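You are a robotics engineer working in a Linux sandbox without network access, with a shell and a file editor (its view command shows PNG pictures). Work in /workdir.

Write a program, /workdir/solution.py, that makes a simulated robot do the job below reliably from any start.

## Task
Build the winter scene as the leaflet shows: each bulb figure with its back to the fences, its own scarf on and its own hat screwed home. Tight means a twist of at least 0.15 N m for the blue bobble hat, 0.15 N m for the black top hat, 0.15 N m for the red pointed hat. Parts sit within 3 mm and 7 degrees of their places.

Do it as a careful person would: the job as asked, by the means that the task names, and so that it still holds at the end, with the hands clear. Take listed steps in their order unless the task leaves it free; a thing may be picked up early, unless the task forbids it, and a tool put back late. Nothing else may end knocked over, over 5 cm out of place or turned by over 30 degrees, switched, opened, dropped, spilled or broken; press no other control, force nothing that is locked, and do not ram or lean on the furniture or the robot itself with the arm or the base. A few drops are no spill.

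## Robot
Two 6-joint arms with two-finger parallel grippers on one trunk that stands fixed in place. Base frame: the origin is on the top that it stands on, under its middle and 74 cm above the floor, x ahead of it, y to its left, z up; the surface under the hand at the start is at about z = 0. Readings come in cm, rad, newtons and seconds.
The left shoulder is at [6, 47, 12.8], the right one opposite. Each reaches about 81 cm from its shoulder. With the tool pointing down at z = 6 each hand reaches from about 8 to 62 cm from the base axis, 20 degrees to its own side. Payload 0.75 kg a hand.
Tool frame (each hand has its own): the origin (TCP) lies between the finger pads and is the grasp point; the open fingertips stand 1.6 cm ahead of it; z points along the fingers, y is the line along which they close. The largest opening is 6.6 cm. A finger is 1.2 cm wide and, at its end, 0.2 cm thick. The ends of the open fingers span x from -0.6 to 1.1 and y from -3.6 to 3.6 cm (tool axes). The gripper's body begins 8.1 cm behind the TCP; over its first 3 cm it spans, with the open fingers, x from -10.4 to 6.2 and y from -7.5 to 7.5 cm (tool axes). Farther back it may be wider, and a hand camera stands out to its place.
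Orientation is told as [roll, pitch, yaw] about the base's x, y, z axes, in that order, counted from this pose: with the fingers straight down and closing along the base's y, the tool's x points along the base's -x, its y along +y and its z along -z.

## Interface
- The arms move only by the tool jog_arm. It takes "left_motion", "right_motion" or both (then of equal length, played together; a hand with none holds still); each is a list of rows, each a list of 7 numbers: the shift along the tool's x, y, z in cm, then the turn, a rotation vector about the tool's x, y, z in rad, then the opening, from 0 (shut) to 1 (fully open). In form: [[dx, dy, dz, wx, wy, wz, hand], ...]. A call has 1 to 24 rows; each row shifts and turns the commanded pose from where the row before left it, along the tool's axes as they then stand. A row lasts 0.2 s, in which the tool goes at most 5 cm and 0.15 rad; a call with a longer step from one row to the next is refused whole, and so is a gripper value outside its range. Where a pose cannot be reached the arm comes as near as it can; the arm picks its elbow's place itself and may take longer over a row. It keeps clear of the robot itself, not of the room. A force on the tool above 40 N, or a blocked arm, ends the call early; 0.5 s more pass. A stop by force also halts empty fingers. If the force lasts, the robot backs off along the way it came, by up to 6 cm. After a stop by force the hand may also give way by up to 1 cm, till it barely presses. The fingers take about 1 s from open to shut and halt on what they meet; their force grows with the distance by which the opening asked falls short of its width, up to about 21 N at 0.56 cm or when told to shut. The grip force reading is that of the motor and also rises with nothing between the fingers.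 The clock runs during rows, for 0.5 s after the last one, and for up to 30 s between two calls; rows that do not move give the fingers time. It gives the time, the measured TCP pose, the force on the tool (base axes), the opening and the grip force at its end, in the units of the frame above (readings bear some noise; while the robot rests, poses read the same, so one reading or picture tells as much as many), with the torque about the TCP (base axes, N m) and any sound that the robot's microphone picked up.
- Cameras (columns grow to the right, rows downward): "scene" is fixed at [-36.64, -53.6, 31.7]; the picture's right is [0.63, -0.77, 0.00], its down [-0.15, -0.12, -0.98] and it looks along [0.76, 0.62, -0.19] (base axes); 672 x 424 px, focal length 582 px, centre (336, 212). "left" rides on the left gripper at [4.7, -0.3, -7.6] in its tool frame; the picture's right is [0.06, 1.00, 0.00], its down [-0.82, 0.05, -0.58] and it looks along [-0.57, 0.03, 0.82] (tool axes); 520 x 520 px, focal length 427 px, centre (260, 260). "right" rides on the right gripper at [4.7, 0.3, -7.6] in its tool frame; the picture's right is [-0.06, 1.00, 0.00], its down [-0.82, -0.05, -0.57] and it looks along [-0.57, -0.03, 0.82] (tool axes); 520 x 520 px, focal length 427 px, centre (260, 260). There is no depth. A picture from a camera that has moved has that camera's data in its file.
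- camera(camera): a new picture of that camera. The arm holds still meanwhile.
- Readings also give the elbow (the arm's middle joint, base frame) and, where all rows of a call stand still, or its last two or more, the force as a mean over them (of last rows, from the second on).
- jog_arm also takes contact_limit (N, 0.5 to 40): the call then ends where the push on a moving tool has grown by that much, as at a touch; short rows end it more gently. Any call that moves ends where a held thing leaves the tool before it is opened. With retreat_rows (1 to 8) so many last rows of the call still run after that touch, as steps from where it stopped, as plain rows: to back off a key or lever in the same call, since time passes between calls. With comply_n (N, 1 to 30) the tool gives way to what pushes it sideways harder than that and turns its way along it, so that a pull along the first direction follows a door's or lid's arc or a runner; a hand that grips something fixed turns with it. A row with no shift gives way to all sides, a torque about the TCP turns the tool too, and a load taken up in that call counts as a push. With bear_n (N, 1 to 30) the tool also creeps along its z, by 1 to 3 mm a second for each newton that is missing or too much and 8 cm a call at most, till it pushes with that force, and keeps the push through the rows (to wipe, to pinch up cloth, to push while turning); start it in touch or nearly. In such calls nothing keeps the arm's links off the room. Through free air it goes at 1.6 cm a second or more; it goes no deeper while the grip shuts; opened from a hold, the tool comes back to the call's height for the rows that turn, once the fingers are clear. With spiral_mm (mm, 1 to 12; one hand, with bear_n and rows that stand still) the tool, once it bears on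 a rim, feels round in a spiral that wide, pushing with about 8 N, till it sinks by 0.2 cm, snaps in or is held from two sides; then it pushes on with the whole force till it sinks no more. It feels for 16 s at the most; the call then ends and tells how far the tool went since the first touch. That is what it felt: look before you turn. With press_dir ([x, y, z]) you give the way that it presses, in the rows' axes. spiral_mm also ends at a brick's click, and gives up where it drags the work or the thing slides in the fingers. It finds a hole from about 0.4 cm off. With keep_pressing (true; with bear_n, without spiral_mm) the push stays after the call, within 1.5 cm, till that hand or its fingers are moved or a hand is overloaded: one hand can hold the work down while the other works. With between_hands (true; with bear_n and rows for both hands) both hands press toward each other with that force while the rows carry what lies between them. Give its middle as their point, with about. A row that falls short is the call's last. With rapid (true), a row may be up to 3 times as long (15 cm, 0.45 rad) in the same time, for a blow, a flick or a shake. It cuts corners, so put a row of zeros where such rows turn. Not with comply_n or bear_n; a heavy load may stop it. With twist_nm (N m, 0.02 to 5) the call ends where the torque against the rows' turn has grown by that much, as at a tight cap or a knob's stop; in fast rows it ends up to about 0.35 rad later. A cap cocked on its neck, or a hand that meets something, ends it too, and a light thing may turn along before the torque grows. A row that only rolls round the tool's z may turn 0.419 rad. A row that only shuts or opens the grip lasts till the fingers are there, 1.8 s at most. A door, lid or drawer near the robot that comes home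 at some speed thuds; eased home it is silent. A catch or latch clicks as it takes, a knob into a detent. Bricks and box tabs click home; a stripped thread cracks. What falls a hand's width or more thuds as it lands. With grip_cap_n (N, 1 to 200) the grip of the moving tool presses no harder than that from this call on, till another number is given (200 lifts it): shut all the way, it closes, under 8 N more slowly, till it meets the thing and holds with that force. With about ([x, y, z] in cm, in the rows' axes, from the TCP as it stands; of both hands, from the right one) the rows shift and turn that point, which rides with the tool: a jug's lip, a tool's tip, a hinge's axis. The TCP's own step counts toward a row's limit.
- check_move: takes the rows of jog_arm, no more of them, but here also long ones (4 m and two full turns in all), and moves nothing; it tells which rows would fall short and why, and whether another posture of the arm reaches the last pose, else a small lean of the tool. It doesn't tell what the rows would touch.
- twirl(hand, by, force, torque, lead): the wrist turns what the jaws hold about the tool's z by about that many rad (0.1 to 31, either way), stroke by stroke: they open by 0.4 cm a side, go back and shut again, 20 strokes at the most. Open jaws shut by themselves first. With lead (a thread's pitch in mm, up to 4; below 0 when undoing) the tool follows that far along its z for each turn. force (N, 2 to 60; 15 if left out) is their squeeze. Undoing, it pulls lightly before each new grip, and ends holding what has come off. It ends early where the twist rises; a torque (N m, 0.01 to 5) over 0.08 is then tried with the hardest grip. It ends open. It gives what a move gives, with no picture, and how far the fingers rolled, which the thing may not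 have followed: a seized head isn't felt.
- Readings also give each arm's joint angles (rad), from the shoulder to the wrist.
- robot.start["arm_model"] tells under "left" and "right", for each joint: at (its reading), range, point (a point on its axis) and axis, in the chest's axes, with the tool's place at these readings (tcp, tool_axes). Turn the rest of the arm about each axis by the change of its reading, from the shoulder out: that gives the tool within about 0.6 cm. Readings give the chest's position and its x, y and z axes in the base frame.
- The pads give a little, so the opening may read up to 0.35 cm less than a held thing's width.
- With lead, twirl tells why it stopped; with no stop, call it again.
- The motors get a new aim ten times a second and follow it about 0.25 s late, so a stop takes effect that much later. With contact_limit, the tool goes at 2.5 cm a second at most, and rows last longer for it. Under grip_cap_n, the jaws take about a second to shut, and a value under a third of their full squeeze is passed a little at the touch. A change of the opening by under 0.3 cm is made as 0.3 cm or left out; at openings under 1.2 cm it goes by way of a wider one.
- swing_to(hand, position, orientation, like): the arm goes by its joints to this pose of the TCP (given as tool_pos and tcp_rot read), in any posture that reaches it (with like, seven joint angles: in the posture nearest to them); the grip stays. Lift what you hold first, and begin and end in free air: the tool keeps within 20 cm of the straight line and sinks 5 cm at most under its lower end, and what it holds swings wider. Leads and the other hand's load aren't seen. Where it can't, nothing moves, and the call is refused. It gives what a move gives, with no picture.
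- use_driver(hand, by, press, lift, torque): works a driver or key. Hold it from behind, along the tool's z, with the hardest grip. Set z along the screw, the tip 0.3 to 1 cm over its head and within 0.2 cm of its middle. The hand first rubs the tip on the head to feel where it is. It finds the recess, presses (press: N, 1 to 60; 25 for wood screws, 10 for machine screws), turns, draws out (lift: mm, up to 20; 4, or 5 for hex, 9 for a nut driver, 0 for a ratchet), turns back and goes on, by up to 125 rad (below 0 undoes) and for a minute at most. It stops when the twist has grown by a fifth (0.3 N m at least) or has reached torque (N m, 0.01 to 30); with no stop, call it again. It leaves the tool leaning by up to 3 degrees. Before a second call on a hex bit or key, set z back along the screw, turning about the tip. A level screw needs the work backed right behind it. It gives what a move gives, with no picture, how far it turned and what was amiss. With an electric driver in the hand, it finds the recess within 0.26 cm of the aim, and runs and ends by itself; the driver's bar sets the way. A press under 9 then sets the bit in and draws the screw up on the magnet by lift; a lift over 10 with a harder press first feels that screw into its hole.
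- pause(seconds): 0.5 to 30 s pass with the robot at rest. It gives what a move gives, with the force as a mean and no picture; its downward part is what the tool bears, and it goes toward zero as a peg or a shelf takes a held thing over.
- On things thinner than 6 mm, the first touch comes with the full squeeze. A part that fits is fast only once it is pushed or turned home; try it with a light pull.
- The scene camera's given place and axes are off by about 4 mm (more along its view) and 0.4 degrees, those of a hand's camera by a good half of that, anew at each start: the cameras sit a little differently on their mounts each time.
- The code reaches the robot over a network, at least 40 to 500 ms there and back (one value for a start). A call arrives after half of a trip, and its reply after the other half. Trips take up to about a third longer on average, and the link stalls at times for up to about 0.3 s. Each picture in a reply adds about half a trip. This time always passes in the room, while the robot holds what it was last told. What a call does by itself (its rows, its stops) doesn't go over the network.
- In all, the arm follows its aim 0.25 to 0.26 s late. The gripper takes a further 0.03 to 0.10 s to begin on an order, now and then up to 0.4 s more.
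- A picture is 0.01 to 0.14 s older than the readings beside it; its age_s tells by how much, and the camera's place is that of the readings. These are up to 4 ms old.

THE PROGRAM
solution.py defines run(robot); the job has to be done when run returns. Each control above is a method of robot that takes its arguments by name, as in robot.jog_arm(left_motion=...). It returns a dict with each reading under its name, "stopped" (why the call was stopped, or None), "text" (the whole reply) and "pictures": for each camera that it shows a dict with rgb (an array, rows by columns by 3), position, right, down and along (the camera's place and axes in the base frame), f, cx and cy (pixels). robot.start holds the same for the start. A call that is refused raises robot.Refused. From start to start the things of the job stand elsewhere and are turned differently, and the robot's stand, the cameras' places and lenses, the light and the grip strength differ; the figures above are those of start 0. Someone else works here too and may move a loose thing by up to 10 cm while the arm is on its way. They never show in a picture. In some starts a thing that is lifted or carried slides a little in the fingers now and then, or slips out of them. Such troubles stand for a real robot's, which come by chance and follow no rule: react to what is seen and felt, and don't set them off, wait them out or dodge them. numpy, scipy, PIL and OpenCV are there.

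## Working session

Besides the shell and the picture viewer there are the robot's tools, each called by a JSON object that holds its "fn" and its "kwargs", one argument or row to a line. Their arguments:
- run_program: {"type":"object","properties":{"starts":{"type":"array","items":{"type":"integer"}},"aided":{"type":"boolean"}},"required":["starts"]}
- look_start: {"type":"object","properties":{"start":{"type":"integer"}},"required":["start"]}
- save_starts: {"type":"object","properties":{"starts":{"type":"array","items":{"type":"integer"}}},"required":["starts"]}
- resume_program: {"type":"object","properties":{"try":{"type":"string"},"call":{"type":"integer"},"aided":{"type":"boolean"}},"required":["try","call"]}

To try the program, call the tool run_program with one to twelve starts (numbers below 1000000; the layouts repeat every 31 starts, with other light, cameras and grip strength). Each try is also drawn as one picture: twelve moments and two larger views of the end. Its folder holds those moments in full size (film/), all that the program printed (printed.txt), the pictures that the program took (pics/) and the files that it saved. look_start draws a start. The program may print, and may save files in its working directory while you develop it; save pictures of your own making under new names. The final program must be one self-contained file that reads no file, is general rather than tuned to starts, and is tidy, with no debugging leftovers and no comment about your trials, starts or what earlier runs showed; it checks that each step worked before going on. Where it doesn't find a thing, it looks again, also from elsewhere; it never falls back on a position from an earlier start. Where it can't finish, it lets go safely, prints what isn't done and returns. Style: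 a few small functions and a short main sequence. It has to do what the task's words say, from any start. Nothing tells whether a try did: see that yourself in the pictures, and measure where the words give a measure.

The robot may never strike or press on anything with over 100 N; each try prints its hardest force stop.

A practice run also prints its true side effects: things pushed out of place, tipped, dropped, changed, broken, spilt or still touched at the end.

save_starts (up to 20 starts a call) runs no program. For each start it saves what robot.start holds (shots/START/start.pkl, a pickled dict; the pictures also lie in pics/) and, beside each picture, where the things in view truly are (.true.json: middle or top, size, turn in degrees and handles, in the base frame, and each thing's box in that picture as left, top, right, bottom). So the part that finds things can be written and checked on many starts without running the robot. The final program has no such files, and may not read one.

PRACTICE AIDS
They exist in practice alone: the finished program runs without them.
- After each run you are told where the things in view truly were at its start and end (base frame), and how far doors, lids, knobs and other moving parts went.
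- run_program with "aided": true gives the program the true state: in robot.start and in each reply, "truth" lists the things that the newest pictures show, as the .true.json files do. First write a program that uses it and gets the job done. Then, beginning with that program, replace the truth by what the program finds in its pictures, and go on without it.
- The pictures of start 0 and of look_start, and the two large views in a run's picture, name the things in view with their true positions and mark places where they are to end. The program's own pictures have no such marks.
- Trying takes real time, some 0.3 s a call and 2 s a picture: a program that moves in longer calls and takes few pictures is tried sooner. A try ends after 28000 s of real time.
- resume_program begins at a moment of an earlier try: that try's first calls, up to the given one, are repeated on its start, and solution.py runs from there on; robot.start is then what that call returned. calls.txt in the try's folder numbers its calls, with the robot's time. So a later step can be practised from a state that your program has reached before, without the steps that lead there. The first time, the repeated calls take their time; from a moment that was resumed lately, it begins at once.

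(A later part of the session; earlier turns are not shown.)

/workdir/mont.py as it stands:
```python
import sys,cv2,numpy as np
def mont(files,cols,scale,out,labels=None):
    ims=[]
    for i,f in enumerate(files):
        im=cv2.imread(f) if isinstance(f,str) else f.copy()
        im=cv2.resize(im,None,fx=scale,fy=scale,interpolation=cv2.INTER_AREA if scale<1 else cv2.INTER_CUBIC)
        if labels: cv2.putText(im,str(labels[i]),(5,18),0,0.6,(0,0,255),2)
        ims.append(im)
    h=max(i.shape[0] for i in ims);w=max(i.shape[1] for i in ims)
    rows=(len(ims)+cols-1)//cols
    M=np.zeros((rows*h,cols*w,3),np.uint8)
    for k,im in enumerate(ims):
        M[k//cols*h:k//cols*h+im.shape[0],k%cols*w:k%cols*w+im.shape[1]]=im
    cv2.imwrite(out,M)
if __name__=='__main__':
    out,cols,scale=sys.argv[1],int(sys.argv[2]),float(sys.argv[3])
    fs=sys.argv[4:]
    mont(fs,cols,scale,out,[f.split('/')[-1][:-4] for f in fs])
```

```bash
cd /workdir && cat src/g_find.py src/j_plan.py
```

```text
# ---------------------------------------------------------------- finding things

RANDOM = np.random.default_rng(1)


def likeness(shape, poses, views, count=100, edge=1.0):
    """For each pose, up to 1: how well the shape's paints fill its outline in the views, and end there.

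    Each view comes with a mask of what counts in it.
    """
    points, paints = (column[:, :1 + (edge > 0), :count] for column in shape.looks)
    R, p = poses[:, :3, :3], poses[:, :3, 3]
    middles, total, seen = R @ shape.middle + p, np.zeros(len(poses)), np.zeros(len(poses))
    for view, mask in views:
        k = np.flatnonzero(view.shows(middles) & (length(middles - view.eye) < 50 + shape.radius))
        side = (np.einsum("hi,hij->hj", view.eye - middles[k], R[k]) @ SIDES.T).argmax(1)
        cells = view.cells(points[side] @ R[k, None].swapaxes(2, 3) + p[k, None, None])
        counts = mask.take(cells)
        odds = view.odds.take(cells + paints[side] * mask.size) / np.float32(100)
        inside, beside = (odds[:, 0] * counts[:, 0]).mean(1), (np.maximum(odds[:, -1], 0) * counts[:, -1]).sum(1)
        share = counts[:, 0].mean(1)
        total[k] += np.maximum(inside - edge * share * (beside + 2) / (counts[:, -1].sum(1) + 4), -0.3)
        seen[k] += share
    return total / (seen + 1.2) - 0.3 * np.exp(-3 * seen)


def jostled(poses, shape, spread):
    """The poses, each tilted, turned and moved at random about the shape's middle."""
    steps = RANDOM.normal(size=(len(poses), 6)) * spread
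    moved = poses.copy()
    moved[:, :3, :3] = Rotation.from_rotvec(steps[:, :3]).as_matrix() @ poses[:, :3, :3]
    moved[:, :3, 3] += steps[:, 3:] + (poses - moved)[:, :3, :3] @ shape.middle
    return moved


def climb(shape, poses, views, spread, tries, count):
    """Each pose replaced by the likeliest of some near it; best first, with their likenesses."""
    around = np.array([poses] + [jostled(poses, shape, spread) for _ in range(tries)])
    scores = likeness(shape, around.reshape(-1, 4, 4), views, count).reshape(tries + 1, -1)
    order = np.argsort(-scores.max(0))
    return around[scores.argmax(0)[order], order], scores.max(0)[order]


def distinct(shape, poses, count, apart):
    """The first poses that differ from one another in place or in the way that they point."""
    marks = np.c_[poses[:, :3, :3] @ shape.middle + poses[:, :3, 3], 2 * apart * poses[:, :3, 2]]
    return poses[np.sort(np.unique(np.round(marks / apart), axis=0, return_index=True)[1])[:count]]


def scattered(shape, poses, count):
    """The first poses, of which only a small share may come from any one part of the table."""
    parts = np.round((poses[:, :2, :3] @ shape.middle + poses[:, :2, 3]) / 7) @ [1, 100]
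    order = np.argsort(parts, kind="stable")
    rank = np.arange(len(order)) - np.searchsorted(parts[order], parts[order])
    return poses[np.sort(order[rank < 2 + count // 12])[:count]]


def search(shape, rests, views, spots, spread):
    """Likely poses of a shape, best first: each way to rest is tried at each spot."""
    poses = np.repeat(rests, len(spots), 0)
    poses[:, :3, 3] += np.tile(spots, (len(rests), 1))
    scores = np.concatenate([likeness(shape, some, views, 10, 0) for some in np.array_split(poses, 1 + len(poses) // 9000)])
    poses = poses[np.argsort(-scores)[:60000]]
    for kept, tries, count, size in ((3000, 1, 20, 1), (500, 6, 30, 1), (150, 10, 50, 0.8), (50, 16, 100, 0.6),
                                     (20, 30, 100, 0.4), (14, 30, 100, 0.3), (12, 30, 100, 0.2)):
        poses = scattered(shape, distinct(shape, poses, None, 2 * spread[3] / size ** 0.5), kept)
        poses, _ = climb(shape, poses, views, size * spread, tries, count)
    return poses


def resting(shape, tilts, turns, rolls=(0,)):
    """Poses of the shape at these angles in degrees, with its middle over the origin and its lowest point at z = 0."""
    poses = []
    for turn, tilt, roll in grid(turns, tilts, rolls) * DEG:
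        R = rot_z(turn) @ rot_x(tilt) @ rot_z(roll)
        poses.append(pose(R, [*-(R @ shape.middle)[:2], -(shape.points @ R[2]).min()]))
    return poses


def face_scores(shape, T, views, others):
    """For each of the FACINGS: how plainly the pictures show a figure's marks there, set off from what lies beside them."""
    scores, apart = np.zeros(len(FACINGS)), wrap(FACINGS - FACINGS[:, None])
    for view, (belt, wide, change) in itertools.product(views, shape.marks):
        points = carry(T, belt.reshape(-1, 3))
        outward = unit(points - carry(T, (0, 0, 4.4 if belt[0, 1, 2] < 7 else 7.8)))
        weight = np.clip(3 * (unit(view.eye - points) * outward).sum(1) - 0.6, 0, 1) * view.shows(points)
        weight[weight > 0] *= ~hidden(view.eye, points[weight > 0], [(shape, T), *others, *view.robot], 0.1)
        tone = np.log(sample(view.image, view.pixels(points), 0) + 10) @ change / (change @ change)
        inner, outer = min(2 * wide, 0.25), 0.2
        windows = np.array([[np.abs(side * apart - wide + inner / 2 + 0.01) < inner / 2,
                             np.abs(side * apart - wide - outer / 2 - 0.02) < outer / 2] for side in (-1, 1)])
        seen, sums = (windows @ v.reshape(-1, 3).mean(1) / windows.sum(-1) for v in (weight, weight * tone))
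        tones = np.where(seen > 0.2, sums / (seen + 1e-9), np.nan)
        steps = (np.minimum if wide < 0.3 else np.fmin)(*(tones[:, 0] - tones[:, 1]))
        scores += np.nan_to_num(seen.min(1).mean(0) * np.clip(steps, -0.1, 1))
    return scores


def resting_fit(shape, T, masked, others):
    """The fit of a thing that rests near this pose; one that is nearly upright is taken to be quite so."""
    views = [view for view, _ in masked if view.shows(carry(T, shape.middle)[None])[0]]
    views = sorted(views, key=lambda view: length(view.eye - T[:3, 3]))[:5]
    if not views:
        return Fit(T, np.zeros((6, 6)), 0, 0)
    fit = fit_outline(shape, T, views, doubt(0.2, 0.5), others, (8, 6, 4, 3, 2))
    T, tilt = fit.pose, 0.05
    if lean(T) < 5 * DEG:
        T, tilt = pose(rot_z(heading(T)), carry(T, shape.middle)) @ shift(*-shape.middle), 1e-4
    scores = face_scores(shape, T, views, others)
    facing = FACINGS[scores.argmax()]
    face_seen = scores.max() - scores[np.abs(wrap(FACINGS - facing)) > 35 * DEG].max() > 0.4
    fit = fit_outline(shape, T @ pose(rot_z(facing * face_seen)), views, doubt(0.07, 0.2, tilt), others, (4, 3, 2, 2))
    fit.face_seen = face_seen
    fit.likeness = likeness(shape, fit.pose[None], masked)[0]
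    return fit


def best_fit(thing, poses, masked, others):
    """The best of the fits that start from these poses; one at a tilt that the thing seldom has counts for less."""
    def worth(fit):
        return fit.merit - 0.15 * (np.abs(lean(fit.pose) / DEG - np.array([0, *thing.tilts])).min() > 6)

    return max((resting_fit(thing.shape, T, masked, others) for T in poses), key=worth)


def find(thing, views, others, near=None, reach=15.0):
    """The fit of a thing at its likeliest pose on the table; the other pieces are known to be something else."""
    shape, step = thing.shape, 1.4 if near is None else 0.8
    spots = grid(np.arange(8, 70, step), np.arange(-54, 62, step), (0.2, 1.1))
    if near is not None:
        spots = spots[length(spots[:, :2] - near[:2]) < reach]
    rolls = thing.turns[:2 if shape.marks else 1]
    rests = resting(shape, (0,), thing.turns) + resting(shape, thing.tilts, range(0, 360, 30), rolls)
    masks = [(shape, T) for shape, T in others if shape not in (PLAQUE, FIGURE_BOARD, HAT_BOARD, WALLS)]
    masked = [(view, view.unexplained(masks + view.robot)) for view in views]
    poses = search(shape, rests, masked, spots, np.array([0.08, 0.08, 0.15, 0.4, 0.4, 0.4]) * (step / 1.4) ** 0.5)
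    return best_fit(thing, distinct(shape, poses, 6, 1.2), masked, others)


def poses_near(shape, guess, masked, turn, move):
    """The guess, and the likeliest poses that are about this far from it."""
    spread = np.array([turn, turn, turn / 2, move, move, move])
    poses = np.r_[[guess], jostled(np.array([guess] * 7), shape, spread)]
    for size in (0.7, 0.5, 0.35, 0.2):
        poses, _ = climb(shape, poses, masked, size * spread, 20, 100)
    return [guess, *distinct(shape, poses, 2, 1)]


def masks_for(thing, T, views, others):
    """The views, each with a mask that leaves out the robot and the things that stand in front of this one."""
    def in_front(view):
        far = length(view.eye - carry(T, thing.shape.middle))
        return [(shape, S) for shape, S in others if shape.radius < 10 and length((S - T)[:2, 3]) > 2
                and length(view.eye - carry(S, shape.middle)) < far]

    return [(view, view.unexplained(in_front(view) + view.robot[1:3])) for view in views]


def find_near(thing, views, others):
    """The fit of a thing that rests about where it is thought to be."""
    masked = masks_for(thing, thing.pose, views, others)
    poses = poses_near(thing.shape, thing.pose, masked, 0.1, 0.5)
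    if thing.shape is FENCE:
        poses += [T @ shift(x=picket) for T in poses[:2] for picket in (-1.6, 1.6)]
    return best_fit(thing, poses, masked, others)


class Ground:
    """The table from above, in cells of 1 cm: where it looks bare and where it looks like wood."""
    CORNER, SIZE = np.array([6, -58]), (78, 124)

    def __init__(self, views):
        self.bare, self.wood = self.looks(views, "table", 0), self.looks(views, "wood", 0.8)
        self.room = cv2.distanceTransform((cv2.blur(self.bare, (2, 2)) > 0.1).astype(np.uint8), cv2.DIST_L2, 0)

    def looks(self, views, paint, height):
        cells = grid(*map(np.arange, self.SIZE), (height,)) + [*self.CORNER, 0]
        total, count = np.zeros((2, len(cells)), np.float32)
        for view in views:
            k = np.flatnonzero(view.shows(cells) & (length(cells - view.eye) < 60))
            k = k[~hidden(view.eye, cells[k], view.robot)]
            total[k] += view.paint(PAINT[paint], view.pixels(cells[k]))
            count[k] += 1
        return (total / np.maximum(count, 1)).reshape(self.SIZE)

    def find_patch(self, image, half, turns):
        """The pose of the rectangle that best covers a patch of the image, which is then wiped from it."""
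        best = (-np.inf,)
        for turn in np.array(turns) * DEG:
            outside = (np.abs(grid(*[np.arange(-30, 31)] * 2) @ rot_z(turn)[:2, :2]) - half).max(1).reshape(61, 61)
            template = (np.clip(-2 * outside, -1, 1) * (outside < 3)).astype(np.float32)
            _, score, _, (j, i) = cv2.minMaxLoc(cv2.filter2D(image, -1, template, borderType=cv2.BORDER_CONSTANT))
            best = max(best, (score, turn, i, j))
        T = pose(rot_z(best[1]), (*(self.CORNER + best[2:]), 0))
        self.wipe(image, T, half)
        return T

    def wipe(self, image, T, half):
        corners = carry(T, grid((-1, 1), (-1, 1), (0,)) * [*half, 0])[:, :2] - self.CORNER
        cv2.fillConvexPoly(image, cv2.convexHull(np.round(corners[:, ::-1]).astype(np.int32)), 0)

    def furniture(self, views, scarves):
        """The figure board, the hat board, on whose rails the scarves lie, and the leaflet and walls beyond them."""
        def fits(shape, T):
            near = sorted(views, key=lambda view: length(view.eye + 30 * view.pose[:3, 2] - T[:3, 3]))[:8]
            return [fit_outline(shape, T @ pose(rot_z(k * np.pi / 2)), near, doubt(0.05, 1, 0.001, 0.02), (), (9, 6, 4, 2))
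                    for k in range(4)]

        wood, covered = np.maximum(self.wood, 0) - np.maximum(self.bare, 0), np.maximum(0.1 - self.bare, 0)
        hats, figures = sorted((self.find_patch(wood, (12, 13), range(0, 180, 2)) for _ in range(2)),
                               key=lambda T: length(T[:3, 3] - scarves))
        figures = max(fits(FIGURE_BOARD, figures), key=lambda fit: fit.support).pose
        hats = max(fits(HAT_BOARD, hats), key=lambda fit: fit.support - length(carry(fit.pose, (0, -6, 2)) - scarves) / 50).pose
        behind = np.abs(grid(*map(np.arange, self.SIZE)) + self.CORNER - (figures + hats)[:2, 3] / 2 - (26, 0)) < (13, 27)
        covered *= behind.all(1).reshape(self.SIZE)
        leaflet = self.find_patch(covered.clip(0, 0.2), LEAFLET.half[:2], range(60, 121, 3))
        return [(FIGURE_BOARD, figures), (HAT_BOARD, hats), (LEAFLET, leaflet), (WALLS, shift(*(figures + hats)[:3, 3] / 2))]

    def free_spots(self, radius):
        """Points on bare table with this much room around them."""
        return np.c_[np.argwhere(self.room > radius) + self.CORNER, np.zeros((self.room > radius).sum())]


# ---------------------------------------------------------------- planning

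MEETINGS = np.array([pose(R, (x, 0, 29)) for x in (27, 35) for R in Rotation.random(900, random_state=0).as_matrix()])


@dataclass
class Move:
    """One hand takes a thing and brings it somewhere."""
    arm: Arm
    grip: np.ndarray  # the thing's pose in the tool's frame
    start: np.ndarray
    end: np.ndarray
    last: bool = False


def grip_at(pinch, azimuth=0.0, pitch=0.0):
    """A thing's pose in the tool's frame when it is pinched at this point, across its axis."""
    return inv(pose(hand_axes(azimuth, pitch), pinch[:3]) @ shift(z=-PAD))


def grips_of(thing):
    """The grips in which the shut fingers touch the thing only where they pinch it, and a cost for each."""
    grips, costs = [], []
    for (rank, pinch), pitch in itertools.product(enumerate(thing.pinches), np.arange(-130, 131, 10) * DEG):
        fingers = hand_pieces(inv(grip_at(pinch, 0, pitch)), pinch[3] + 0.4)
        if gap_between(fingers, [(thing.shape, np.eye(4))], 1) > 0:
            for turn in ANY_TURN if thing.shape.marks else (0,):
                grips.append(grip_at(pinch, turn * DEG, pitch))
                costs.append(abs(pitch) + 0.3 * rank)
    return np.array(grips), np.array(costs)


def rise_for(thing):
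    """How far above its place a thing is held before it goes in."""
    return thing.depth + (1.8 if thing.snug else 1.0)


def lift_for(thing):
    """How far a thing is lifted straight up from where it rests: from a figure, till it is clear of it."""
    return max(2.6, rise_for(thing) if thing.pose[2, 3] > 5 else 0)


class Holds:
    """The ways for an arm to hold a thing, in each of some grips, at any of some poses.

    For each it has three postures: at the pose, risen above it, and with the fingers drawn off.
    """

    def __init__(self, arm, thing, poses, grips, rise, obstacles, ease=1.0):
        self.arm, self.thing, self.poses, self.grips, self.obstacles, self.ease = arm, thing, poses, grips, obstacles, ease
        T = np.array(poses)[:, None] @ np.linalg.inv(grips)
        spans = [carry(grip, thing.shape.points) for grip in grips]
        back = np.array([shift(z=span[np.abs(span[:, 0]) < 2, 2].min(initial=0) - 2.4) for span in spans])
        leaning = arm.chain.solve(np.array([T @ back @ pose(rot_y(lean)) for lean in (0, 0.2, -0.2)]))
        first_easy = np.minimum(arm.chain.slack(leaning), 0.1).argmax(0)
        off = np.take_along_axis(leaning, first_easy[None, ..., None], 0)[0]
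        self.postures = np.stack([arm.chain.solve(T), arm.chain.solve(shift(z=rise) @ T), off], -2)
        slack = arm.chain.slack(self.postures).min(-1)
        bend = self.postures[..., 2].min(-1) - arm.chain.crook
        strains = (0.6 * np.arccos(np.clip(-T[..., 2, 2], -1, 1)) ** 2 + 4 * np.maximum(0.4 - slack, 0) ** 2
                   + 12 * np.maximum(0.65 - bend, 0) ** 2)
        easy = (slack > 0.025 + 0.035 * ease) & (np.ptp(self.postures, axis=-2).max(-1) < 0.9)
        self.strains, self.known = np.where(easy, strains, np.inf), {}

    def crowding(self, p, g, also=()):
        """A cost for how near the open hand comes to other things; infinite if it would touch."""
        at, _, off = self.postures[p, g]
        cost, obstacles = 0, [*self.obstacles, *also]
        for q in (at, (at + off) / 2, off):
            hand, *fingers, upper, fore = self.arm.pieces(q, self.thing.jaws_for(self.grips[g]))[:5]
            tips = gap_between(fingers, obstacles, min(1.2, lowest(fingers) + 0.1))
            body = gap_between([hand, upper, fore], obstacles, min(3.0, lowest([hand])))
            if tips < 0.25 * self.ease - 0.1 or body < 0.5 * self.ease + 0.15:
                return np.inf
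            cost = max(cost, (1.2 - tips) ** 2 + 0.2 * (3 - body) ** 2)
        return cost

    def best(self, g=0):
        """For a grip: the least cost, and the index of the pose that has it."""
        if g not in self.known:
            self.known[g] = (np.inf, 0)
            for p in np.argsort(self.strains[:, g]):
                if not self.strains[p, g] < self.known[g][0] - 0.05:
                    break
                self.known[g] = min(self.known[g], (self.strains[p, g] + self.crowding(p, g), p))
        return self.known[g]

    def pose_for(self, g):
        return self.poses[self.best(g)[1]]


def postures_for(arm, thing, T, grip, rise=0.0):
    """The arm's postures that hold the thing at a pose, risen above it, and with the fingers drawn off."""
    return Holds(arm, thing, [T], [grip], rise, []).postures[0, 0]


def rests(scene, thing, lying, count=12):
    """Ways to set the thing down on bare table within easy reach of one arm or both, each a list of poses."""
    radius = 1 + (thing.shape.radius if lying else length(thing.shape.half[:2]))
    free = scene.ground.free_spots(radius)
    free = free[np.min([shape.distance(carry(inv(T), free + UP)) for shape, T in scene.around(thing)], 0) > radius]
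    far = np.array([np.abs(length((free - arm.chain.shoulder)[:, :2]) - 42) for arm in scene.arms])
    costs = np.array([far.min(0) + 0.15 * length(free - thing.middle), far.max(0)]) + np.maximum(18 - free[:, 0], 0)
    for k in range(count if len(free) else 0):
        spot = free[costs[k % 2].argmin()]
        costs += 100 * (length(free - spot) < 6)
        for way in range(0, 360, 60) if lying else ():
            yield [shift(*spot) @ T for T in resting(thing.shape, thing.tilts[-1:], (way,), (90, 270))]
        if not lying:
            yield [pose(rot_z(turn * DEG), spot) for turn in ANY_TURN]


class Planner:
    """Finds ways to bring a thing to its place, where needed by way of the table or from hand to hand."""

    def __init__(self, scene, thing, ease=1.0):
        self.scene, self.thing, self.ease, self.obstacles = scene, thing, ease, scene.around(thing)
        self.grips, self.costs = grips_of(thing)
        self.lying, start = lean(thing.pose) > 45 * DEG, thing.pose
        if self.lying and thing.shape is not FENCE:  # a round thing's roll is counted from the top
            start = start @ pose(rot_z(np.arctan2(start[2, 1], start[2, 0])))
        self.takes, self.puts = self.holds(thing.alike(start), lift_for(thing)), self.holds(thing.places(), rise_for(thing))

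    def holds(self, poses, rise=2.6):
        return [Holds(arm, self.thing, poses, self.grips, rise, self.obstacles, self.ease) for arm in self.scene.arms]

    def move(self, takes, puts, limit):
        """The cheapest move of one hand that costs less than the limit, or None."""
        best = None
        for take, put in zip(takes, puts):
            least = self.costs + take.strains.min(0) + put.strains.min(0)
            for g in np.argsort(least):
                if not least[g] < limit - 0.1:
                    break
                cost = self.costs[g] + take.best(g)[0]
                if cost < limit and cost + put.best(g)[0] < limit:
                    limit = cost + put.best(g)[0]
                    best = Move(take.arm, self.grips[g], take.pose_for(g), put.pose_for(g), puts is self.puts)
        return best

    def direct(self, limit):
        face_unknown = self.thing.shape.marks and self.lying
        move = None if face_unknown else self.move(self.takes, self.puts, limit)
        return move and [move]

    def by_table(self, limit, lying=False):
        """A move that sets the thing down where it can be taken anew."""
        for ends in rests(self.scene, self.thing, lying) if (self.lying if lying else self.thing.stands) else ():
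            move = self.move(self.takes, self.holds(ends), limit)
            if move and self.move(self.holds(self.thing.alike(move.end)), self.puts, limit):
                return [move]
        return None

    def meeting(self, giver, first, second):
        """A pose in the air at which the thing can go from this arm's grip to the other's, as each of them has it."""
        thing, taker = self.thing, self.scene.other(giver)
        for grip in thing.alike(second)[::1 + len(thing.fits) // 10]:
            if gap_between(*(hand_pieces(inv(g), thing.jaws_for(g)) for g in (first, grip)), 0.9) < 0.9:
                continue
            give, take = (Holds(arm, thing, MEETINGS, [g], 0, self.obstacles) for arm, g in ((giver, first), (taker, grip)))
            strains = (give.strains + take.strains)[:, 0]
            for p in np.argsort(strains)[:6]:
                if strains[p] + sum(a.crowding(p, 0, b.arm.pieces(b.postures[p, 0, 0], 2)[:5])
                                    for a, b in ((give, take), (take, give))) < 6:
                    return MEETINGS[p], MEETINGS[p] @ inv(grip) @ second
        return None

    def by_hand(self, limit):
        """Two moves, between which the thing goes from one hand to the other."""
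        count, options = len(self.grips), []
        for take, put in () if self.thing.stands else zip(self.takes, self.puts[::-1]):
            takes, puts = ([holds.best(g)[0] for g in range(count)] for holds in (take, put))
            options += [(takes[g] + puts[h] + self.costs[h], take, put, g, h) for g in range(count) for h in range(count)]
        for cost, take, put, g, h in sorted((option for option in options if option[0] < limit), key=lambda option: option[0]):
            meeting = self.meeting(take.arm, self.grips[g], self.grips[h])
            if meeting:
                return [Move(take.arm, self.grips[g], take.pose_for(g), meeting[0]),
                        Move(put.arm, self.grips[h], meeting[1], put.pose_for(h), True)]
        return None


def plan_moves(scene, thing):
    """The next moves on the thing's way to its place."""
    for ease, limit in ((1, 5), (0.2, 7.5)):
        planner = Planner(scene, thing, ease)
        moves = (planner.direct(limit - 1.3) or planner.by_table(limit - 1.3) or planner.direct(limit) or planner.by_table(limit)
                 or planner.by_hand(limit + 2) or planner.by_table(limit, lying=True))
        if moves:
            return moves
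    raise Trouble(f"there is no way to bring the {thing.name} to its place")


def plaque_slack(scene, T):
    """With the plaque at this pose: how easily the hats and fences are reached from straight above."""
    spots = [carry(T, (*pocket, 13.3)) for pocket in PLAQUE.POCKETS] + [carry(T, (x, 5, z)) for x in (-4.7, 4.7) for z in (7, 10)]
    slacks = []
    for arm in scene.arms:
        tools = [pose(hand_axes(np.arctan2(*(spot - arm.chain.shoulder)[1::-1])), spot) for spot in spots]
        slacks.append(arm.chain.slack(arm.chain.solve(np.array(tools))))
    return np.max(slacks, 0).min()


def better_plaque_pose(scene, first):
    """A free pose near the plaque's first one at which the arms reach it well, or None if it lies well enough."""
    def cost(T):
        step = step_between(scene.plaque.pose, T)
        return 0.004 * length(step[3:]) + 0.06 * length(step[:3]) - min(plaque_slack(scene, T), 0.12)

    if plaque_slack(scene, scene.plaque.pose) > 0.085:
        return None
    others = scene.around(scene.plaque)
    steps = [(x, y, turn) for x, y, turn in grid(np.arange(-4, 4.1, 0.5), np.arange(-4, 4.1, 0.5), (-18, -9, 0, 9, 18))
             if np.hypot(x, y) < 4.05]
    for T in sorted((first @ pose(rot_z(turn * DEG), (x, y, 0)) for x, y, turn in steps), key=cost):
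        if cost(T) > cost(scene.plaque.pose) - 0.01:
            break
        way = step_between(scene.plaque.pose, T)
        gaps = [gap_between([(PLAQUE, nudged(scene.plaque.pose, share * way))], others, 1) for share in (0, 0.5, 1)]
        if min(gaps[1:]) >= min(gaps[0], 0.9):
            return T
    return None
```

```bash
cd /workdir && cat src/d_arm.py src/c_models.py; cat exp/q1.py; cat rl.py
```

```text
# ---------------------------------------------------------------- arm

OPENING = 6.6
FRICTION_LAG = np.array([0.3, 0.55, 0.6, 0.25, 0.25, 0.45]) * DEG
ERROR_SPREAD = np.r_[np.array([0.8, 0.3, 0.35, 3, 1.5, 3.5, 0.17, 0.17, 0.17]) * DEG, 0.17, 0.17, 0.17,
                     0.3 * DEG, 0.3 * DEG, 0.3, 0.3, 0.1]


class Link:
    """The robot, and its newest readings of both arms."""

    def __init__(self, robot):
        self.robot, self.start, self.reply = robot, robot.start, robot.start

    def call(self, control, **arguments):
        self.reply = getattr(self.robot, control)(**arguments)
        return self.reply


class Arm:
    """One arm. Its aim and readings are in the motors' terms; all other poses are true ones, that is, calibrated."""

    def __init__(self, link, side):
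        self.link, self.side = link, side
        self.motors, self.chain = (Chain(link.start["arm_model"][side], np.array(link.start["chest position"]))
                                   for _ in range(2))
        self.mount = self.lens = inv(self.read_pose()) @ camera_pose(link.start["pictures"][side])
        self.errors = np.zeros(len(ERROR_SPREAD))
        self.sag, self.way = np.zeros(6), np.zeros(6)
        self.aim, self.opening = self.read_pose(), min(self.width, OPENING)
        self.load = self.grip = self.table_colour = None
        self.booked = []  # postures that the other arm has to leave room for

    def read(self, name):
        return np.array(self.link.reply[f"{self.side}_{name}"])

    def read_pose(self):
        return pose(Rotation.from_euler("xyz", self.read("tcp_rot")).as_matrix() @ FINGERS_DOWN,
                    self.read("tool_pos"))

    @property
    def width(self):
        return float(self.read("grip_width"))

    @property
    def q(self):
        return self.motors.solve(self.read_pose())

    @property
    def tool(self):
        return self.chain.tool(self.q)

    def assume(self, errors):
        """Takes these joint offsets and errors of the camera's mount and of the arm's stand as true."""
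        self.errors, self.chain.offsets, self.lens = errors, errors[:6], nudged(self.mount, errors[6:12])
        self.chain.stand = nudged(shift(*self.chain.shoulder), np.insert(errors[12:], 2, 0))

    def reach(self, T):
        """Joint angles for a tool pose, or None where the arm does not get there with ease."""
        q = self.chain.solve(T)
        return q if self.chain.slack(q) > 0.03 else None

    def pieces(self, q=None, width=None):
        """The shapes and poses of the hand, the limbs and what the hand holds."""
        elbow, wrist, tool = self.chain.links(self.q if q is None else q)
        limbs = [(LIMB, pose(axes_along(b - a), a)) for a, b in ((self.chain.shoulder, elbow), (elbow, wrist))]
        load = [(self.load.shape, tool @ self.grip)] if self.load else []
        return hand_pieces(tool, self.width if width is None else width) + limbs + load

    def jog(self, steps, **options):
        """Plays steps of the aim (turn, shift); returns whether they all ran as asked."""
        for first in range(0, len(steps), 24):
            part = steps[first:first + 24]
            rows = [[*map(float, s[3:]), *map(float, s[:3]), self.opening / OPENING] for s in part]
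            reply = self.link.call("jog_arm", **{f"{self.side}_motion": rows}, **options)
            for step in part:
                self.aim = nudged(self.aim, step)
            cut_short = reply["stopped"] or "out of reach" in reply["text"]
            if cut_short:
                self.forget_aim()
            self.check_load()
            if cut_short:
                return False
        return True

    def check_load(self):
        thing = self.load
        if thing and (self.width < 0.55 * thing.width_in(self.grip) or "left the tool" in (self.link.reply["stopped"] or "")):
            thing.pose, self.load = self.tool @ self.grip, None
            thing.lose()
            raise Trouble(f"the {thing.name} has slipped out of the fingers")

    def forget_aim(self):
        self.aim = self.read_pose()
        self.sag, self.way = np.zeros(6), np.zeros(6)

    def steps_through(self, aims, pace):
        """Row steps that take the aim through these joint angles, none longer than the pace."""
        steps, here = [], self.aim
        start = self.motors.solve(here)
        for end in aims:
            for count in itertools.count(1):
                poses = [here] + [self.motors.tool(start + (end - start) * (k + 1) / count) for k in range(count)]
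                leg = np.array([step_between(a, b) for a, b in zip(poses, poses[1:])])
                if length(leg[:, :3]).max() < 0.145 and length(leg[:, 3:]).max() < pace:
                    break
            steps += list(leg)
            start, here = end, poses[-1]
        return steps

    def aim_for(self, q):
        """The aim that holds the joints at q: it leads by what friction and weight take."""
        return q + self.sag + self.way * FRICTION_LAG

    def follow(self, path, pace=3.5, still=0, **options):
        """Follows a path of joint angles."""
        before, aims = self.q, []
        for q in path:
            moving = np.abs(q - before) > 0.15 * DEG
            self.way = np.where(moving, np.sign(q - before), self.way)
            aims.append(self.aim_for(q))
            before = np.where(moving, q, before)
        return self.jog(self.steps_through(aims, pace) + [np.zeros(6)] * still, **options)

    def learn(self, share=0.7):
        """Notes how far the joints have come to rest from their aim, in free air."""
        self.sag += share * (self.motors.solve(self.aim) - self.aim_for(self.q))

    def relax(self):
        """Brings the aim back to where the arm is, so that it presses on nothing."""
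        self.way = np.zeros(6)
        self.follow([self.q])

    def slide(self, offsets, **options):
        """Shifts the aim, a row for each of these offsets from where it is now; the hand keeps its direction."""
        steps = np.diff([np.zeros(3), *offsets], axis=0) @ self.aim[:3, :3]
        return self.jog([np.r_[0, 0, 0, step] for step in steps], **options)

    def set_opening(self, width, **options):
        self.opening = float(np.clip(width, 0, OPENING))
        self.jog([np.zeros(6)], **options)

    def picture(self):
        shot = self.link.robot.camera(camera=self.side)["pictures"][self.side]
        return View(self, shot)


def finger(side):
    tip = grid((-0.12, 0.82), (0, 0.12), (1.6,))
    root = grid((-3.3, 2.4), (0.3, 2.6), (-4.3, -8))
    return Block(np.r_[tip, root] * [1, side, 1])


FINGERS = [Shape(finger(side), spacing=0.6) for side in (-1, 1)]
HAND = Shape(box(2.8, 7.5, (-10.3, -8)), box((2.8, 6.3), 1.4, (-10, -7.2)), box((-10.6, -2.8), 2.6, (-14, -9.3)),
             box(2.8, 3.2, (-23, -10.3)), spacing=1.2)
LIMB = Shape(Lathe([(0, -3, "black"), (3.8, -2, "black"), (3.8, 32, "black"), (0, 33.5, "black")]), spacing=3)
TRUNK = Shape(Lathe([(0, 0, "mirror"), (6, 0, "mirror"), (6, 12, "blue"), (3, 14, "blue"), (3, 40, "blue"), (0, 40, "blue")]),
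              spacing=3)
ARM_BASE = Shape(Lathe([(r, z, "black") for r, z in ((0, 0), (11.5, 0), (11.5, 2), (7, 2), (7, 14), (0, 14))]),
                 box((-19, 0), 6, (0, 7)), spacing=3)


def hand_pieces(tool, width):
    """The hand's shapes with their poses."""
    return [(HAND, tool)] + [(shape, tool @ shift(y=side * width / 2)) for shape, side in zip(FINGERS, (-1, 1))]


def arc(radius, z, first, last, paint, count=6):
    """A stretch of a ball's profile, between two latitudes in degrees."""
    return [(radius * np.cos(a), z + radius * np.sin(a), paint) for a in np.linspace(first, last, count) * DEG]


FACINGS = np.arange(-180, 180, 2) * DEG


def log_colour(paint):
    darkest, lightest, red, blue, _ = PAINTS[paint]
    return (darkest + lightest) / 2 + np.array([red, 0, blue]) - (red + blue) / 3


def bulb(body, waist, face, *patches):
    """A figure that faces its own -y; its patches of paint are (z, half height, half angle, paint).

    For each patch it has a mark: points all round the figure at that height, the half angle, and the change of colour.
    """
    ball = arc(3.0, 4.4, -60, -7, body, 7)[:-1] + [(2.98, 4.05, waist)] + arc(3.0, 4.4, 7.6, 28, body, 4)
    neck = [(2.18, 6.5, body), (1.92, 7.0, face), (1.52, 8.0, face), (1.33, 8.9, face)]
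    cap = [(1.27, 9.3, "mirror"), (1.27, 11.1, "black"), (0.85, 11.38, "black"), (0, 11.48, "black")]
    shape = Shape(Lathe([(0, 1.4, "white"), (1.45, 1.4, "white")] + ball + neck + cap), box(1.35, 1.35, (0, 1.4), "brown", True))
    heights, radii = np.array([(z, r) for r, z, _ in ball + neck + cap]).T
    around = np.arctan2(shape.points[:, 0], -shape.points[:, 1])
    for z, tall, wide, paint in patches:
        shape.paints[np.hypot((shape.points[:, 2] - z) / tall, around / (wide * DEG)) < 0.9] = PAINT[paint]
        levels = z + tall * np.array([-0.35, 0, 0.35])
        belt = np.stack(np.broadcast_arrays(*np.multiply.outer([np.sin(FACINGS), -np.cos(FACINGS)], np.interp(levels, heights, radii)),
                                            levels), -1)
        shape.marks.append((belt, wide * DEG, log_colour(paint) - log_colour(body if z < 7 else face)))
    return shape


def tree():
    profile = [(0, 0, "brown"), (0.3, 0, "brown"), (0.385, 0.1, "brown"), (0.385, 2.8, "leaf")]
    for r, z in ((1.97, 2.8), (1.97, 3.9), (1.1, 5), (1.55, 5), (1.55, 5.9), (0.75, 7.1), (1.17, 7.1), (1.15, 7.95), (0, 9.8)):
        profile.append((r, z, "leaf"))
    return Shape(Lathe(profile), spacing=0.4)


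def fence():
    post = [(r, z, "stick") for r, z in ((0, 0), (0.15, 0), (0.235, 0.1), (0.235, 5.6), (0.15, 5.7), (0, 5.7))]
    picket = np.r_[grid((-0.5, 0.5), (-0.22, 0.22), (1.65, 5.7)), grid((0,), (-0.22, 0.22), (6.4,))]
    rails = [box(3.9, y, z, "stick") for y in ((-0.4, -0.22), (0.22, 0.4)) for z in ((2.2, 3.1), (4.3, 5.2))]
    return Shape(*rails, *(Lathe(post, x) for x in (-3, 3)), *(Block(picket + [x, 0, 0], "stick") for x in (-1.6, 0, 1.6)),
                 spacing=0.4)


def scarf(paint):
    section = (2.2, 0), (2.7, 0), (2.84, 0.25), (2.84, 0.75), (2.7, 1), (2.2, 1), (2.08, 0.75), (2.08, 0.25), (2.2, 0)
    return Shape(Lathe([(r, z, paint) for r, z in section]), spacing=0.4)


def hat(brim, body, crown):
    inside = [(0, 2.1, body), (1.37, 2.1, body), (1.37, 0.3, brim), (1.5, 0, brim)]
    return Shape(Lathe(inside + [(2.1, 0, brim), (2.1, 0.4, brim)] + crown), spacing=0.4)


def board(*rails):
    return Shape(box(12, 13, (0, 0.8), "wood"), *(box(11, y, (0.8, z), "wood") for y, z in rails), spacing=1.5)


PENGUIN = bulb("black", "black", "black", (4.4, 2.1, 46, "white"), (8.35, 0.95, 49, "white"))
SNOWMAN = bulb("white", "white", "white", *((z, 0.22, 5, "black") for z in (4.05, 5.05, 6.0)), (8.3, 0.2, 11, "brown"))
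ELF = bulb("green", "black", "skin", *((z, 0.15, 8, "yellow") for z in (3.95, 4.9, 5.75)), (8.12, 0.2, 11, "red"))
TREE, FENCE = tree(), fence()
BOBBLE_HAT = hat("white", "blue", [(1.7, 0.4, "blue"), (1.7, 2.35, "blue"), (1.5, 2.9, "blue"), (0.9, 3.35, "blue")]
                 + arc(0.55, 4.0, -60, 90, "white"))
TOP_HAT = hat("black", "black", [(1.72, 0.4, "red"), (1.72, 1.1, "black"), (1.72, 3.43, "black"), (0, 3.43, "black")])
POINTED_HAT = hat("white", "red", [(1.72, 0.4, "red"), (1.72, 2.3, "red")] + arc(0.57, 5.6, -60, 90, "white"))
FIGURE_BOARD = board(((4.5, 9.5), 2.3), ((-3.2, -0.8), 2.3), ((-10.2, -7.8), 2.3))
HAT_BOARD = board(((-7.8, -7.0), 1.5), ((-5.0, -4.2), 1.5))
LEAFLET = Shape(Block(np.r_[grid((-22, 22), (-9.6, 9.6), (0,)), grid((-22, 22), (-2, 2), (26.5,))]), spacing=5)
WALLS = Shape(box(60, (65.5, 80), (0, 70)), box((36, 50), 80, (0, 70)), spacing=20)  # from midway between the boards
UNSEEN = Shape(box((15, 70), 70, (0, 13)), box((48, 80), 70, (0, 30)), box((66, 80), 70, (0, 70)), box(80, (62, 80), (0, 70)),
               spacing=20)
from dev import *
import resource
for n in eval(sys.argv[1]):
    A,log,c=load(f'data/{n}',cal=True);V=[view_of(A,l) for l in log];sc=Scene(Fake(pickle.load(open(f'data/{n}/start.pkl','rb'))));sc.plaque.pose=c['plaque'];t0=time.time()
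    TT=true_things(log,c);sc.ground=Ground(V);sc.furniture=[];out=[]
    by={t.name:t for t in sc.things}
    for name in('yellow scarf','red scarf','purple scarf','bobble hat','pointed hat','left tree','right tree','elf','snowman','penguin','top hat','left fence','right fence'):
        th=by[name]
        if name=='bobble hat':sc.furniture=sc.ground.furniture(V,c['plaque'],np.median([t.middle for t in sc.steps[1]],0))
        f=find(th,V,sc.pieces(),*((sc.furniture[not th.snug][1][:3,3],18) if sc.furniture else ()));th.pose=f.pose
        t=min((t for t in TT if t[0] in key_of(th)),key=lambda t:length(th.middle-carry(t[2],th.shape.middle)),default=None)
        out.append('%s %.2f e%.1f'%(name[:3],f.merit,length(th.middle-carry(t[2],th.shape.middle)) if t else -1))
    print(n,len(V),' | '.join(out),'%.0fs'%(time.time()-t0),resource.getrusage(0).ru_maxrss//1024,flush=True);del V
from dev import *
def pickles(p):
    f=open(p,'rb');L=[]
    while True:
        try:L.append(pickle.load(f))
        except EOFError:return L
class Run:
    def __init__(s,name):
        s.d=d='/workdir/runs/'+name;s.start=pickle.load(open(d+'/start.pkl','rb'));s.log=pickles(d+'/log.pkl');s.c=c=pickle.load(open(d+'/cal.pkl','rb'));s.sc=sc=Scene(Fake(s.start))
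        for a in sc.arms:a.assume(c[a.side]);a.table_colour=c[a.side+'_col']
        F=c['furniture'];sc.furniture=list(zip((FIGURE_BOARD,HAT_BOARD,LEAFLET,WALLS),[*F[:3],shift(*(F[0]+F[1])[:3,3]/2)]));sc.ground=Ground.__new__(Ground);sc.ground.room=c['room'];s.by={t.name:t for t in(sc.plaque,*sc.things)};s.G=c['G']
    def at(s,i):
        l=s.log[i];sc=s.sc;sc.link.reply=dict(l['read'],stopped=None,text='')
        for n,(T,p) in l['things'].items():s.by[n].pose,s.by[n].placed=T,p
        for a in sc.arms:a.load,a.grip=(s.by[l['loads'][a.side][0]],l['loads'][a.side][1]) if a.side in l['loads'] else(None,None)
        return l
    def view(s,i):
        l=s.at(i);a=s.sc.arms[l['side']=='right'];a.picture=lambda:View(a,dict(l['pic'],rgb=cv2.imdecode(l['png'],1)));return s.sc.picture(a)
    def truth(s,i,w):return [(carry(s.G,t['centre']).round(2),round(t['yaw']+heading(s.G)/DEG),t['tilt']) for t in s.log[i]['truth'] or [] if w in t['name']]
    def im(s,i,names=(),pieces=()):
        v=s.view(i);P=[(s.by[n].shape,s.by[n].pose) for n in names if s.by[n].pose is not None]+list(pieces)+[(a.load.shape,a.tool@a.grip) for a in s.sc.arms if a.load]
        im=draw(v,P);cv2.putText(im,str(i),(4,20),0,.7,(0,0,255),2);return im
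def sheet(ims,name,cols=3,size=400):
    ims=[cv2.resize(i,(size,size),interpolation=cv2.INTER_AREA) for i in ims];ims+=[0*ims[0]]*(-len(ims)%cols)
    cv2.imwrite('/workdir/v/'+name+'.png',np.vstack([np.hstack(ims[k:k+cols]) for k in range(0,len(ims),cols)]))
```

```bash
cd /workdir && ls data | tr '\n' ' '; cat dev.py; nproc; free -g | head -2; sed -i "s/furniture(V,c\['plaque'\],/furniture(V,/" exp/q1.py; cat exp/p1.py
```

```text
0 1 12 14 15 16 2 3 4 5 6 7 8 import glob,pickle,sys,time,json,os
import numpy as np
src=''.join(open(f).read() for f in sorted(glob.glob('/workdir/src/[a-y]_*.py')))
open('/tmp/_sol.py','w').write(src)
exec(compile(src,'/tmp/_sol.py','exec'))
from mont import mont
np.set_printoptions(precision=2,suppress=True,linewidth=170)
class Fake:
    def __init__(s,start): s.start=start
def arms_for(start):
    r=Fake(start);return {s:Arm(Link(r),s) for s in('left','right')}
def view_of(A,l):
    a=A[l['side']];a.link.reply=l['read'];p=dict(l['pic'])
    if p['rgb'].ndim<3:p['rgb']=cv2.imdecode(p['rgb'],1)
    v=View(a,p);o=other(A,l);v.tools={a:a.tool,o:o.tool};v.robot=o.pieces()+a.pieces()[3:5]+[(ARM_BASE,shift(6,y)) for y in(47,-47)];return v
def draw(view,pieces,scale=1,im=None,col=(0,255,0),hide=True):
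    if im is None: im=cv2.resize(view.rgb[:,:,::-1],None,fx=scale,fy=scale,interpolation=cv2.INTER_CUBIC)
    for shape,T in pieces:
        P,N,_=shape.outline(carry(inv(T),view.eye));W=carry(T,P)
        ok=~hidden(view.eye,W+.12*N@T[:3,:3].T,[(shape,T)]) if hide and shape is not PLAQUE else np.ones(len(W),bool)
        ok&=(W-view.eye)@view.pose[:3,2]>.5
        for u in ((view.pixels(W[ok])+.5)*scale).astype(int):
            if 0<=u[0]<im.shape[1] and 0<=u[1]<im.shape[0]: im[u[1]:u[1]+1+(scale>1),u[0]:u[0]+1+(scale>1)]=col
    return im
def calib_log(A,log,verbose=True):
    S=[];pl=None
    for l in log:
        v=view_of(A,l);t=time.time();f=sight_plaque(v,pl)
        if f is None:
            if verbose:print('miss')
            continue
        S.append((v,inv(v.pose)@f.pose,f.information));t1=time.time()
        pl,each=calibrate(list(A.values()),S,f.pose if pl is None else pl)
        if verbose:print(l['side'],f.count,round(f.support,2),pl[:2,3],round(heading(pl)/DEG,2),each.max().round(1),round(t1-t,1),round(time.time()-t1,1))
    if verbose:
        for a in A.values():print(a.offsets/DEG,a.mount_error[:3]/DEG,a.mount_error[3:])
    return pl
def load(d,cal=False):
    if not d.startswith('runs') and not os.path.exists(d): d=glob.glob(f'runs/{int(d):03d}_*')[0]
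    A=arms_for(pickle.load(open(d+'/start.pkl','rb')));c=pickle.load(open(d+'/cal.pkl','rb'))
    for s in A:A[s].assume(c[s] if len(c[s])>2 else np.r_[c[s][0],c[s][1],np.zeros(5)])
    log=pickle.load(open(d+'/log.pkl','rb'))
    for s in A:
        V=[view_of(A,l) for l in log if l['side']==s and l['tag']=='cal']
        A[s].table_colour=c[s+'_col'] if s+'_col' in c else table_colour(V,c['plaque']) if V else np.array([135,143,143.])
    return A,[l for l in log if cal or l['tag']!='cal'],c
def other(A,l):
    o=A['left' if l['side']=='right' else 'right'];o.link.reply=l['other'];return o
def ortho(v,T,ru,rv,ppc=50,gam=.6,step=1):
    us=np.arange(ru[0],ru[1],1/ppc);vs=np.arange(rv[1],rv[0],-1/ppc)
    P=np.zeros((len(vs),len(us),3));P[...,0]=us[None];P[...,2]=vs[:,None]
    u=v.pixels(carry(T,P)).astype(np.float32)
    im=cv2.remap(np.clip((v.rgb[:,:,::-1]/255.)**gam*255,0,255).astype(np.uint8),u,None,cv2.INTER_CUBIC)
    for u in np.arange(np.ceil(ru[0]),ru[1],step):
        x=int((u-ru[0])*ppc);im[::4,min(x,im.shape[1]-1)]=(255,0,255);cv2.putText(im,'%g'%u,(x+2,12),0,.4,(0,0,255))
    for u in np.arange(np.ceil(rv[0]),rv[1],step):
        x=int((rv[1]-u)*ppc);im[min(x,im.shape[0]-1),::4]=(255,0,255);cv2.putText(im,'%g'%u,(2,x-2),0,.4,(0,0,255))
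    return im
def facing(v,p):
    d=p-v.eye;return pose(rot_z(np.arctan2(d[1],d[0])-np.pi/2),p)
class Kin:
    """kinematic stand-in"""
    def __init__(s,start):
        s.start=start;s.T={};s.r={k:v for k,v in start.items() if k not in('pictures','arm_model')};s.r['stopped']=None;s.r['text']='';s.calls=0;s.rows=0
        f=Fake(start);s.A={k:Arm(Link(f),k) for k in('left','right')}
        for k,a in s.A.items():s.T[k]=a.read_pose()
    def jog_arm(s,left_motion=None,right_motion=None,**k):
        s.calls+=1
        for side,rows in(('left',left_motion),('right',right_motion)):
            if rows is None:continue
            for r in rows:
                assert length(r[:3])<=5 and(length(r[3:6])<=.15 or (length(r[3:5])<1e-9 and abs(r[5])<=.419)),r
                s.T[side]=nudged(s.T[side],np.r_[r[3:6],r[:3]]);s.r[side+'_grip_width']=r[6]*6.6;s.rows+=1
            s.r[side+'_tool_pos']=s.T[side][:3,3].copy();s.r[side+'_tcp_rot']=Rotation.from_matrix(s.T[side][:3,:3]@FINGERS_DOWN).as_euler('xyz')
        return dict(s.r)
    def camera(s,camera):
        C=s.T[camera]@s.A[camera].mount;p=dict(s.start['pictures'][camera]);p.update(position=C[:3,3],right=C[:3,0],down=C[:3,1],along=C[:3,2])
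        return dict(pictures={camera:p},truth=[])

def truth_of(log):
    T={}
    for l in log:
        for t in l['truth'] or []:T[(t['name'],tuple(np.round(t['centre'])))]=t
    return list(T.values())
SH={'penguin':PENGUIN,'snowman':SNOWMAN,'elf':ELF,'tree':TREE,'fence':FENCE,'yellow scarf':scarf('yellow'),'red scarf':scarf('red'),'purple':scarf('purple'),'bobble':BOBBLE_HAT,'top hat':TOP_HAT,'pointed':POINTED_HAT,'figure b':FIGURE_BOARD,'hat board':HAT_BOARD,'leaflet':LEAFLET}
def true_things(log,c):
    TT=[t for t in truth_of(log) if 'yaw' in t];t=[t for t in TT if 'plaque' in t['name']][0]
    G=c['plaque']@inv(pose(rot_z(t['yaw']*DEG),[*t['centre'][:2],0]));out=[]
    for t in TT:
        for k,sh in SH.items():
            if k in t['name']:out.append((k,sh,G@pose(rot_z(t['yaw']*DEG),t['centre'])@shift(*-sh.middle),t))
    return out
def true_pose(log,i,c,w,sh,TT=None):
    t=[t for t in c['truth'] if 'plaque' in t['name']][0];G=c['plaque']@inv(pose(rot_z(t['yaw']*DEG),[*t['centre'][:2],0]))
    t=min((t for t in log[i]['truth'] if w in t['name']),key=lambda t:length(np.array(t['centre'])-c['plaque'][:3,3]-[0,0,7])+20*(t['tilt']>30))
    return G@pose(rot_z(t['yaw']*DEG),t['centre'])@shift(*-sh.middle)
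def crop(v,pieces,p,r=100,z=2,hide=True):
    im=draw(v,pieces,z,hide=hide);u=(v.pixels(np.array(p))+.5)*z
    up=v.pixels(np.array(p)+UP)-v.pixels(np.array(p));M=cv2.getRotationMatrix2D(tuple(map(float,u)),np.arctan2(up[0],-up[1])/DEG,1);M[:,2]+=r*z-u
    return cv2.warpAffine(im,M,(2*r*z,2*r*z),flags=cv2.INTER_NEAREST)

def edges_img(v,shape,T,p,others=(),r=58,z=4,reach=3):
    im=cv2.resize(np.clip((v.rgb[:,:,::-1]/255.)**.6*255,0,255).astype(np.uint8),None,fx=z,fy=z,interpolation=cv2.INTER_CUBIC)
    P,N,pa=shape.outline(carry(inv(T),v.eye));W=carry(T,P);O=N@T[:3,:3].T
    ok=~(hidden(v.eye,W+.12*O,[] if shape is PLAQUE else[(shape,T)])|hidden(v.eye,W,[*others,*v.robot],.1))
    off,sc,lo,fo=v.find_edges(W[ok],O[ok],pa[ok],reach);u=v.pixels(W[ok]);d=unit((O[ok]@v.pose[:3,:3])[:,:2])
    for a,b,o,f in zip(u,d,off,fo):
        c=tuple(((a+.5)*z).astype(int));cv2.circle(im,c,1,(0,255,0) if f else(0,0,255),-1)
        if f:cv2.line(im,c,tuple(((a+b*o*4+.5)*z).astype(int)),(255,0,255),1)
    u=(v.pixels(np.array(p))+.5)*z;up=v.pixels(np.array(p)+UP)-v.pixels(np.array(p));M=cv2.getRotationMatrix2D(tuple(map(float,u)),np.arctan2(up[0],-up[1])/DEG,1);M[:,2]+=r*z-u
    return cv2.warpAffine(im,M,(2*r*z,2*r*z))
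class Sc:pass
def offline_fit(A,log,c,idx,w,sh,guess=None,tips=None,hole=None):
    V=[view_of(A,log[i]) for i in idx];h=V[-1].arm;sc=Sc();sc.plaque=Thing('p',PLAQUE,pose=c['plaque'])
    T=true_pose(log,idx[0],c,w,sh) if guess is None else guess
    V=lined_up(sc,V,[(sh,T)],None if hole is None else carry(c['plaque'],hole));V=[v.moved(V[-1].tools[h]@inv(v.tools[h])) for v in V]
    return V,T,sc.plaque.pose,refit(Thing('x',sh),T,V,[],tips=tips)

def shot_truth(n):
    T=[]
    for g in glob.glob(f'/workdir/shots/{n}/pics/*.true.json'):
        j=json.load(open(g));T+=j if isinstance(j,list) else j.get('things',j)
    return list({(t['name'],tuple(np.round(t['centre']))):t for t in T}.values())
def key_of(th):return {'purple scarf':'purple','bobble hat':'bobble','pointed hat':'pointed'}.get(th.name,th.name.replace('left ','').replace('right ',''))
def truth_scene(n,seed=0):
    sc=Scene(Fake(pickle.load(open(f'/workdir/shots/{n}/start.pkl','rb'))));T=shot_truth(n);rg=np.random.default_rng(seed+n)
    def get(w,sh):
        t=[t for t in T if w in t['name']]
        if not t:return None
        t=t[0];T.remove(t);R=rot_z(t['yaw']*DEG)
        if t['tilt']>5:
            def bad(R):
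                P=[(sh,pose(R,t['centre'])@shift(*-sh.middle))];return abs(gap_between(P,[p for p in sc.pieces() if p[0] is not UNSEEN],lowest(P)))
            R=min((rot_z(rg.uniform(0,7))@rot_x(t['tilt']*DEG)@R for _ in range(12)),key=bad)
        return pose(R,t['centre'])@shift(*-sh.middle)
    sc.plaque.pose=get('plaque',PLAQUE);H=get('hat board',HAT_BOARD);F=get('figure b',FIGURE_BOARD);F=shift(y=60)@H if F is None else F
    sc.furniture=[(FIGURE_BOARD,F),(HAT_BOARD,H),(LEAFLET,pose(rot_z(np.pi/2),(H[0,3]+25.5,H[1,3]+30,0)))]
    for th in sc.things:th.pose=get(key_of(th),th.shape)
    g=sc.ground=Ground.__new__(Ground);bare=np.ones(g.SIZE,np.float32);bare[:3]=0;bare[:,:20]=0;bare[:,-14:]=0;bare[62:]=0
    for sh,P in sc.furniture+[(PLAQUE,sc.plaque.pose)]:g.wipe(bare,P,sh.half[:2]+.5)
    for y in(-47,47):cv2.circle(bare,(y+58,0),12,0,-1)
    g.room=cv2.distanceTransform(bare.astype(np.uint8),cv2.DIST_L2,0)
    return sc
2
               total        used        free      shared  buff/cache   available
Mem:               3           0           2           0           1           3
from dev import *
seed=int(sys.argv[2]) if len(sys.argv)>2 else 0
for n in eval(sys.argv[1]):
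    sc=truth_scene(n,seed);out=[];t0=time.time()
    s0=plaque_slack(sc,sc.plaque.pose);T=better_plaque_pose(sc,sc.plaque.pose)
    if T is not None:out.append('plaque %.2f>%.2f by %s %.0f'%(s0,plaque_slack(sc,T),(T-sc.plaque.pose)[:2,3].round(1),wrap(heading(T)-heading(sc.plaque.pose))/DEG));sc.plaque.pose=T
    elif s0<.085:out.append('PLAQUE STUCK %.2f'%s0)
    for step in sc.steps:
        for th in step*2:
            if th.placed:continue
            if th.pose is None:th.pose=th.places()[0];th.placed=True;continue
            s=''
            try:
                for k in range(4):
                    t=time.time();M=plan_moves(sc,th)
                    for m in M:
                        th.pose=m.end;p=carry(inv(m.grip),PAD*UP)
                        s+=' %s%.0f'%(m.arm.side[0],180-lean(m.grip)/DEG)+('@%.1f,%.1f'%(p[0],p[2]) if length(p-th.pinches[0][:3])>.1 else '')+('' if m.last else '>%s%s'%('L'*int(lean(m.end)>1),m.end[:3,3].round()))
                    s+=' (%.0fs)'%(time.time()-t) if time.time()-t>3 else ''
                    if m.last:th.pose=th.pose@shift(z=-th.thread);th.placed=True;break
                if k or len(M)>1 or lean(m.grip)<135*DEG:out.append(th.name+s)
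            except Trouble as e:out.append(th.name+s+' FAIL(%.0fs)'%(time.time()-t))
    print(n,' | '.join(out),'%.0fs'%(time.time()-t0),flush=True)
```

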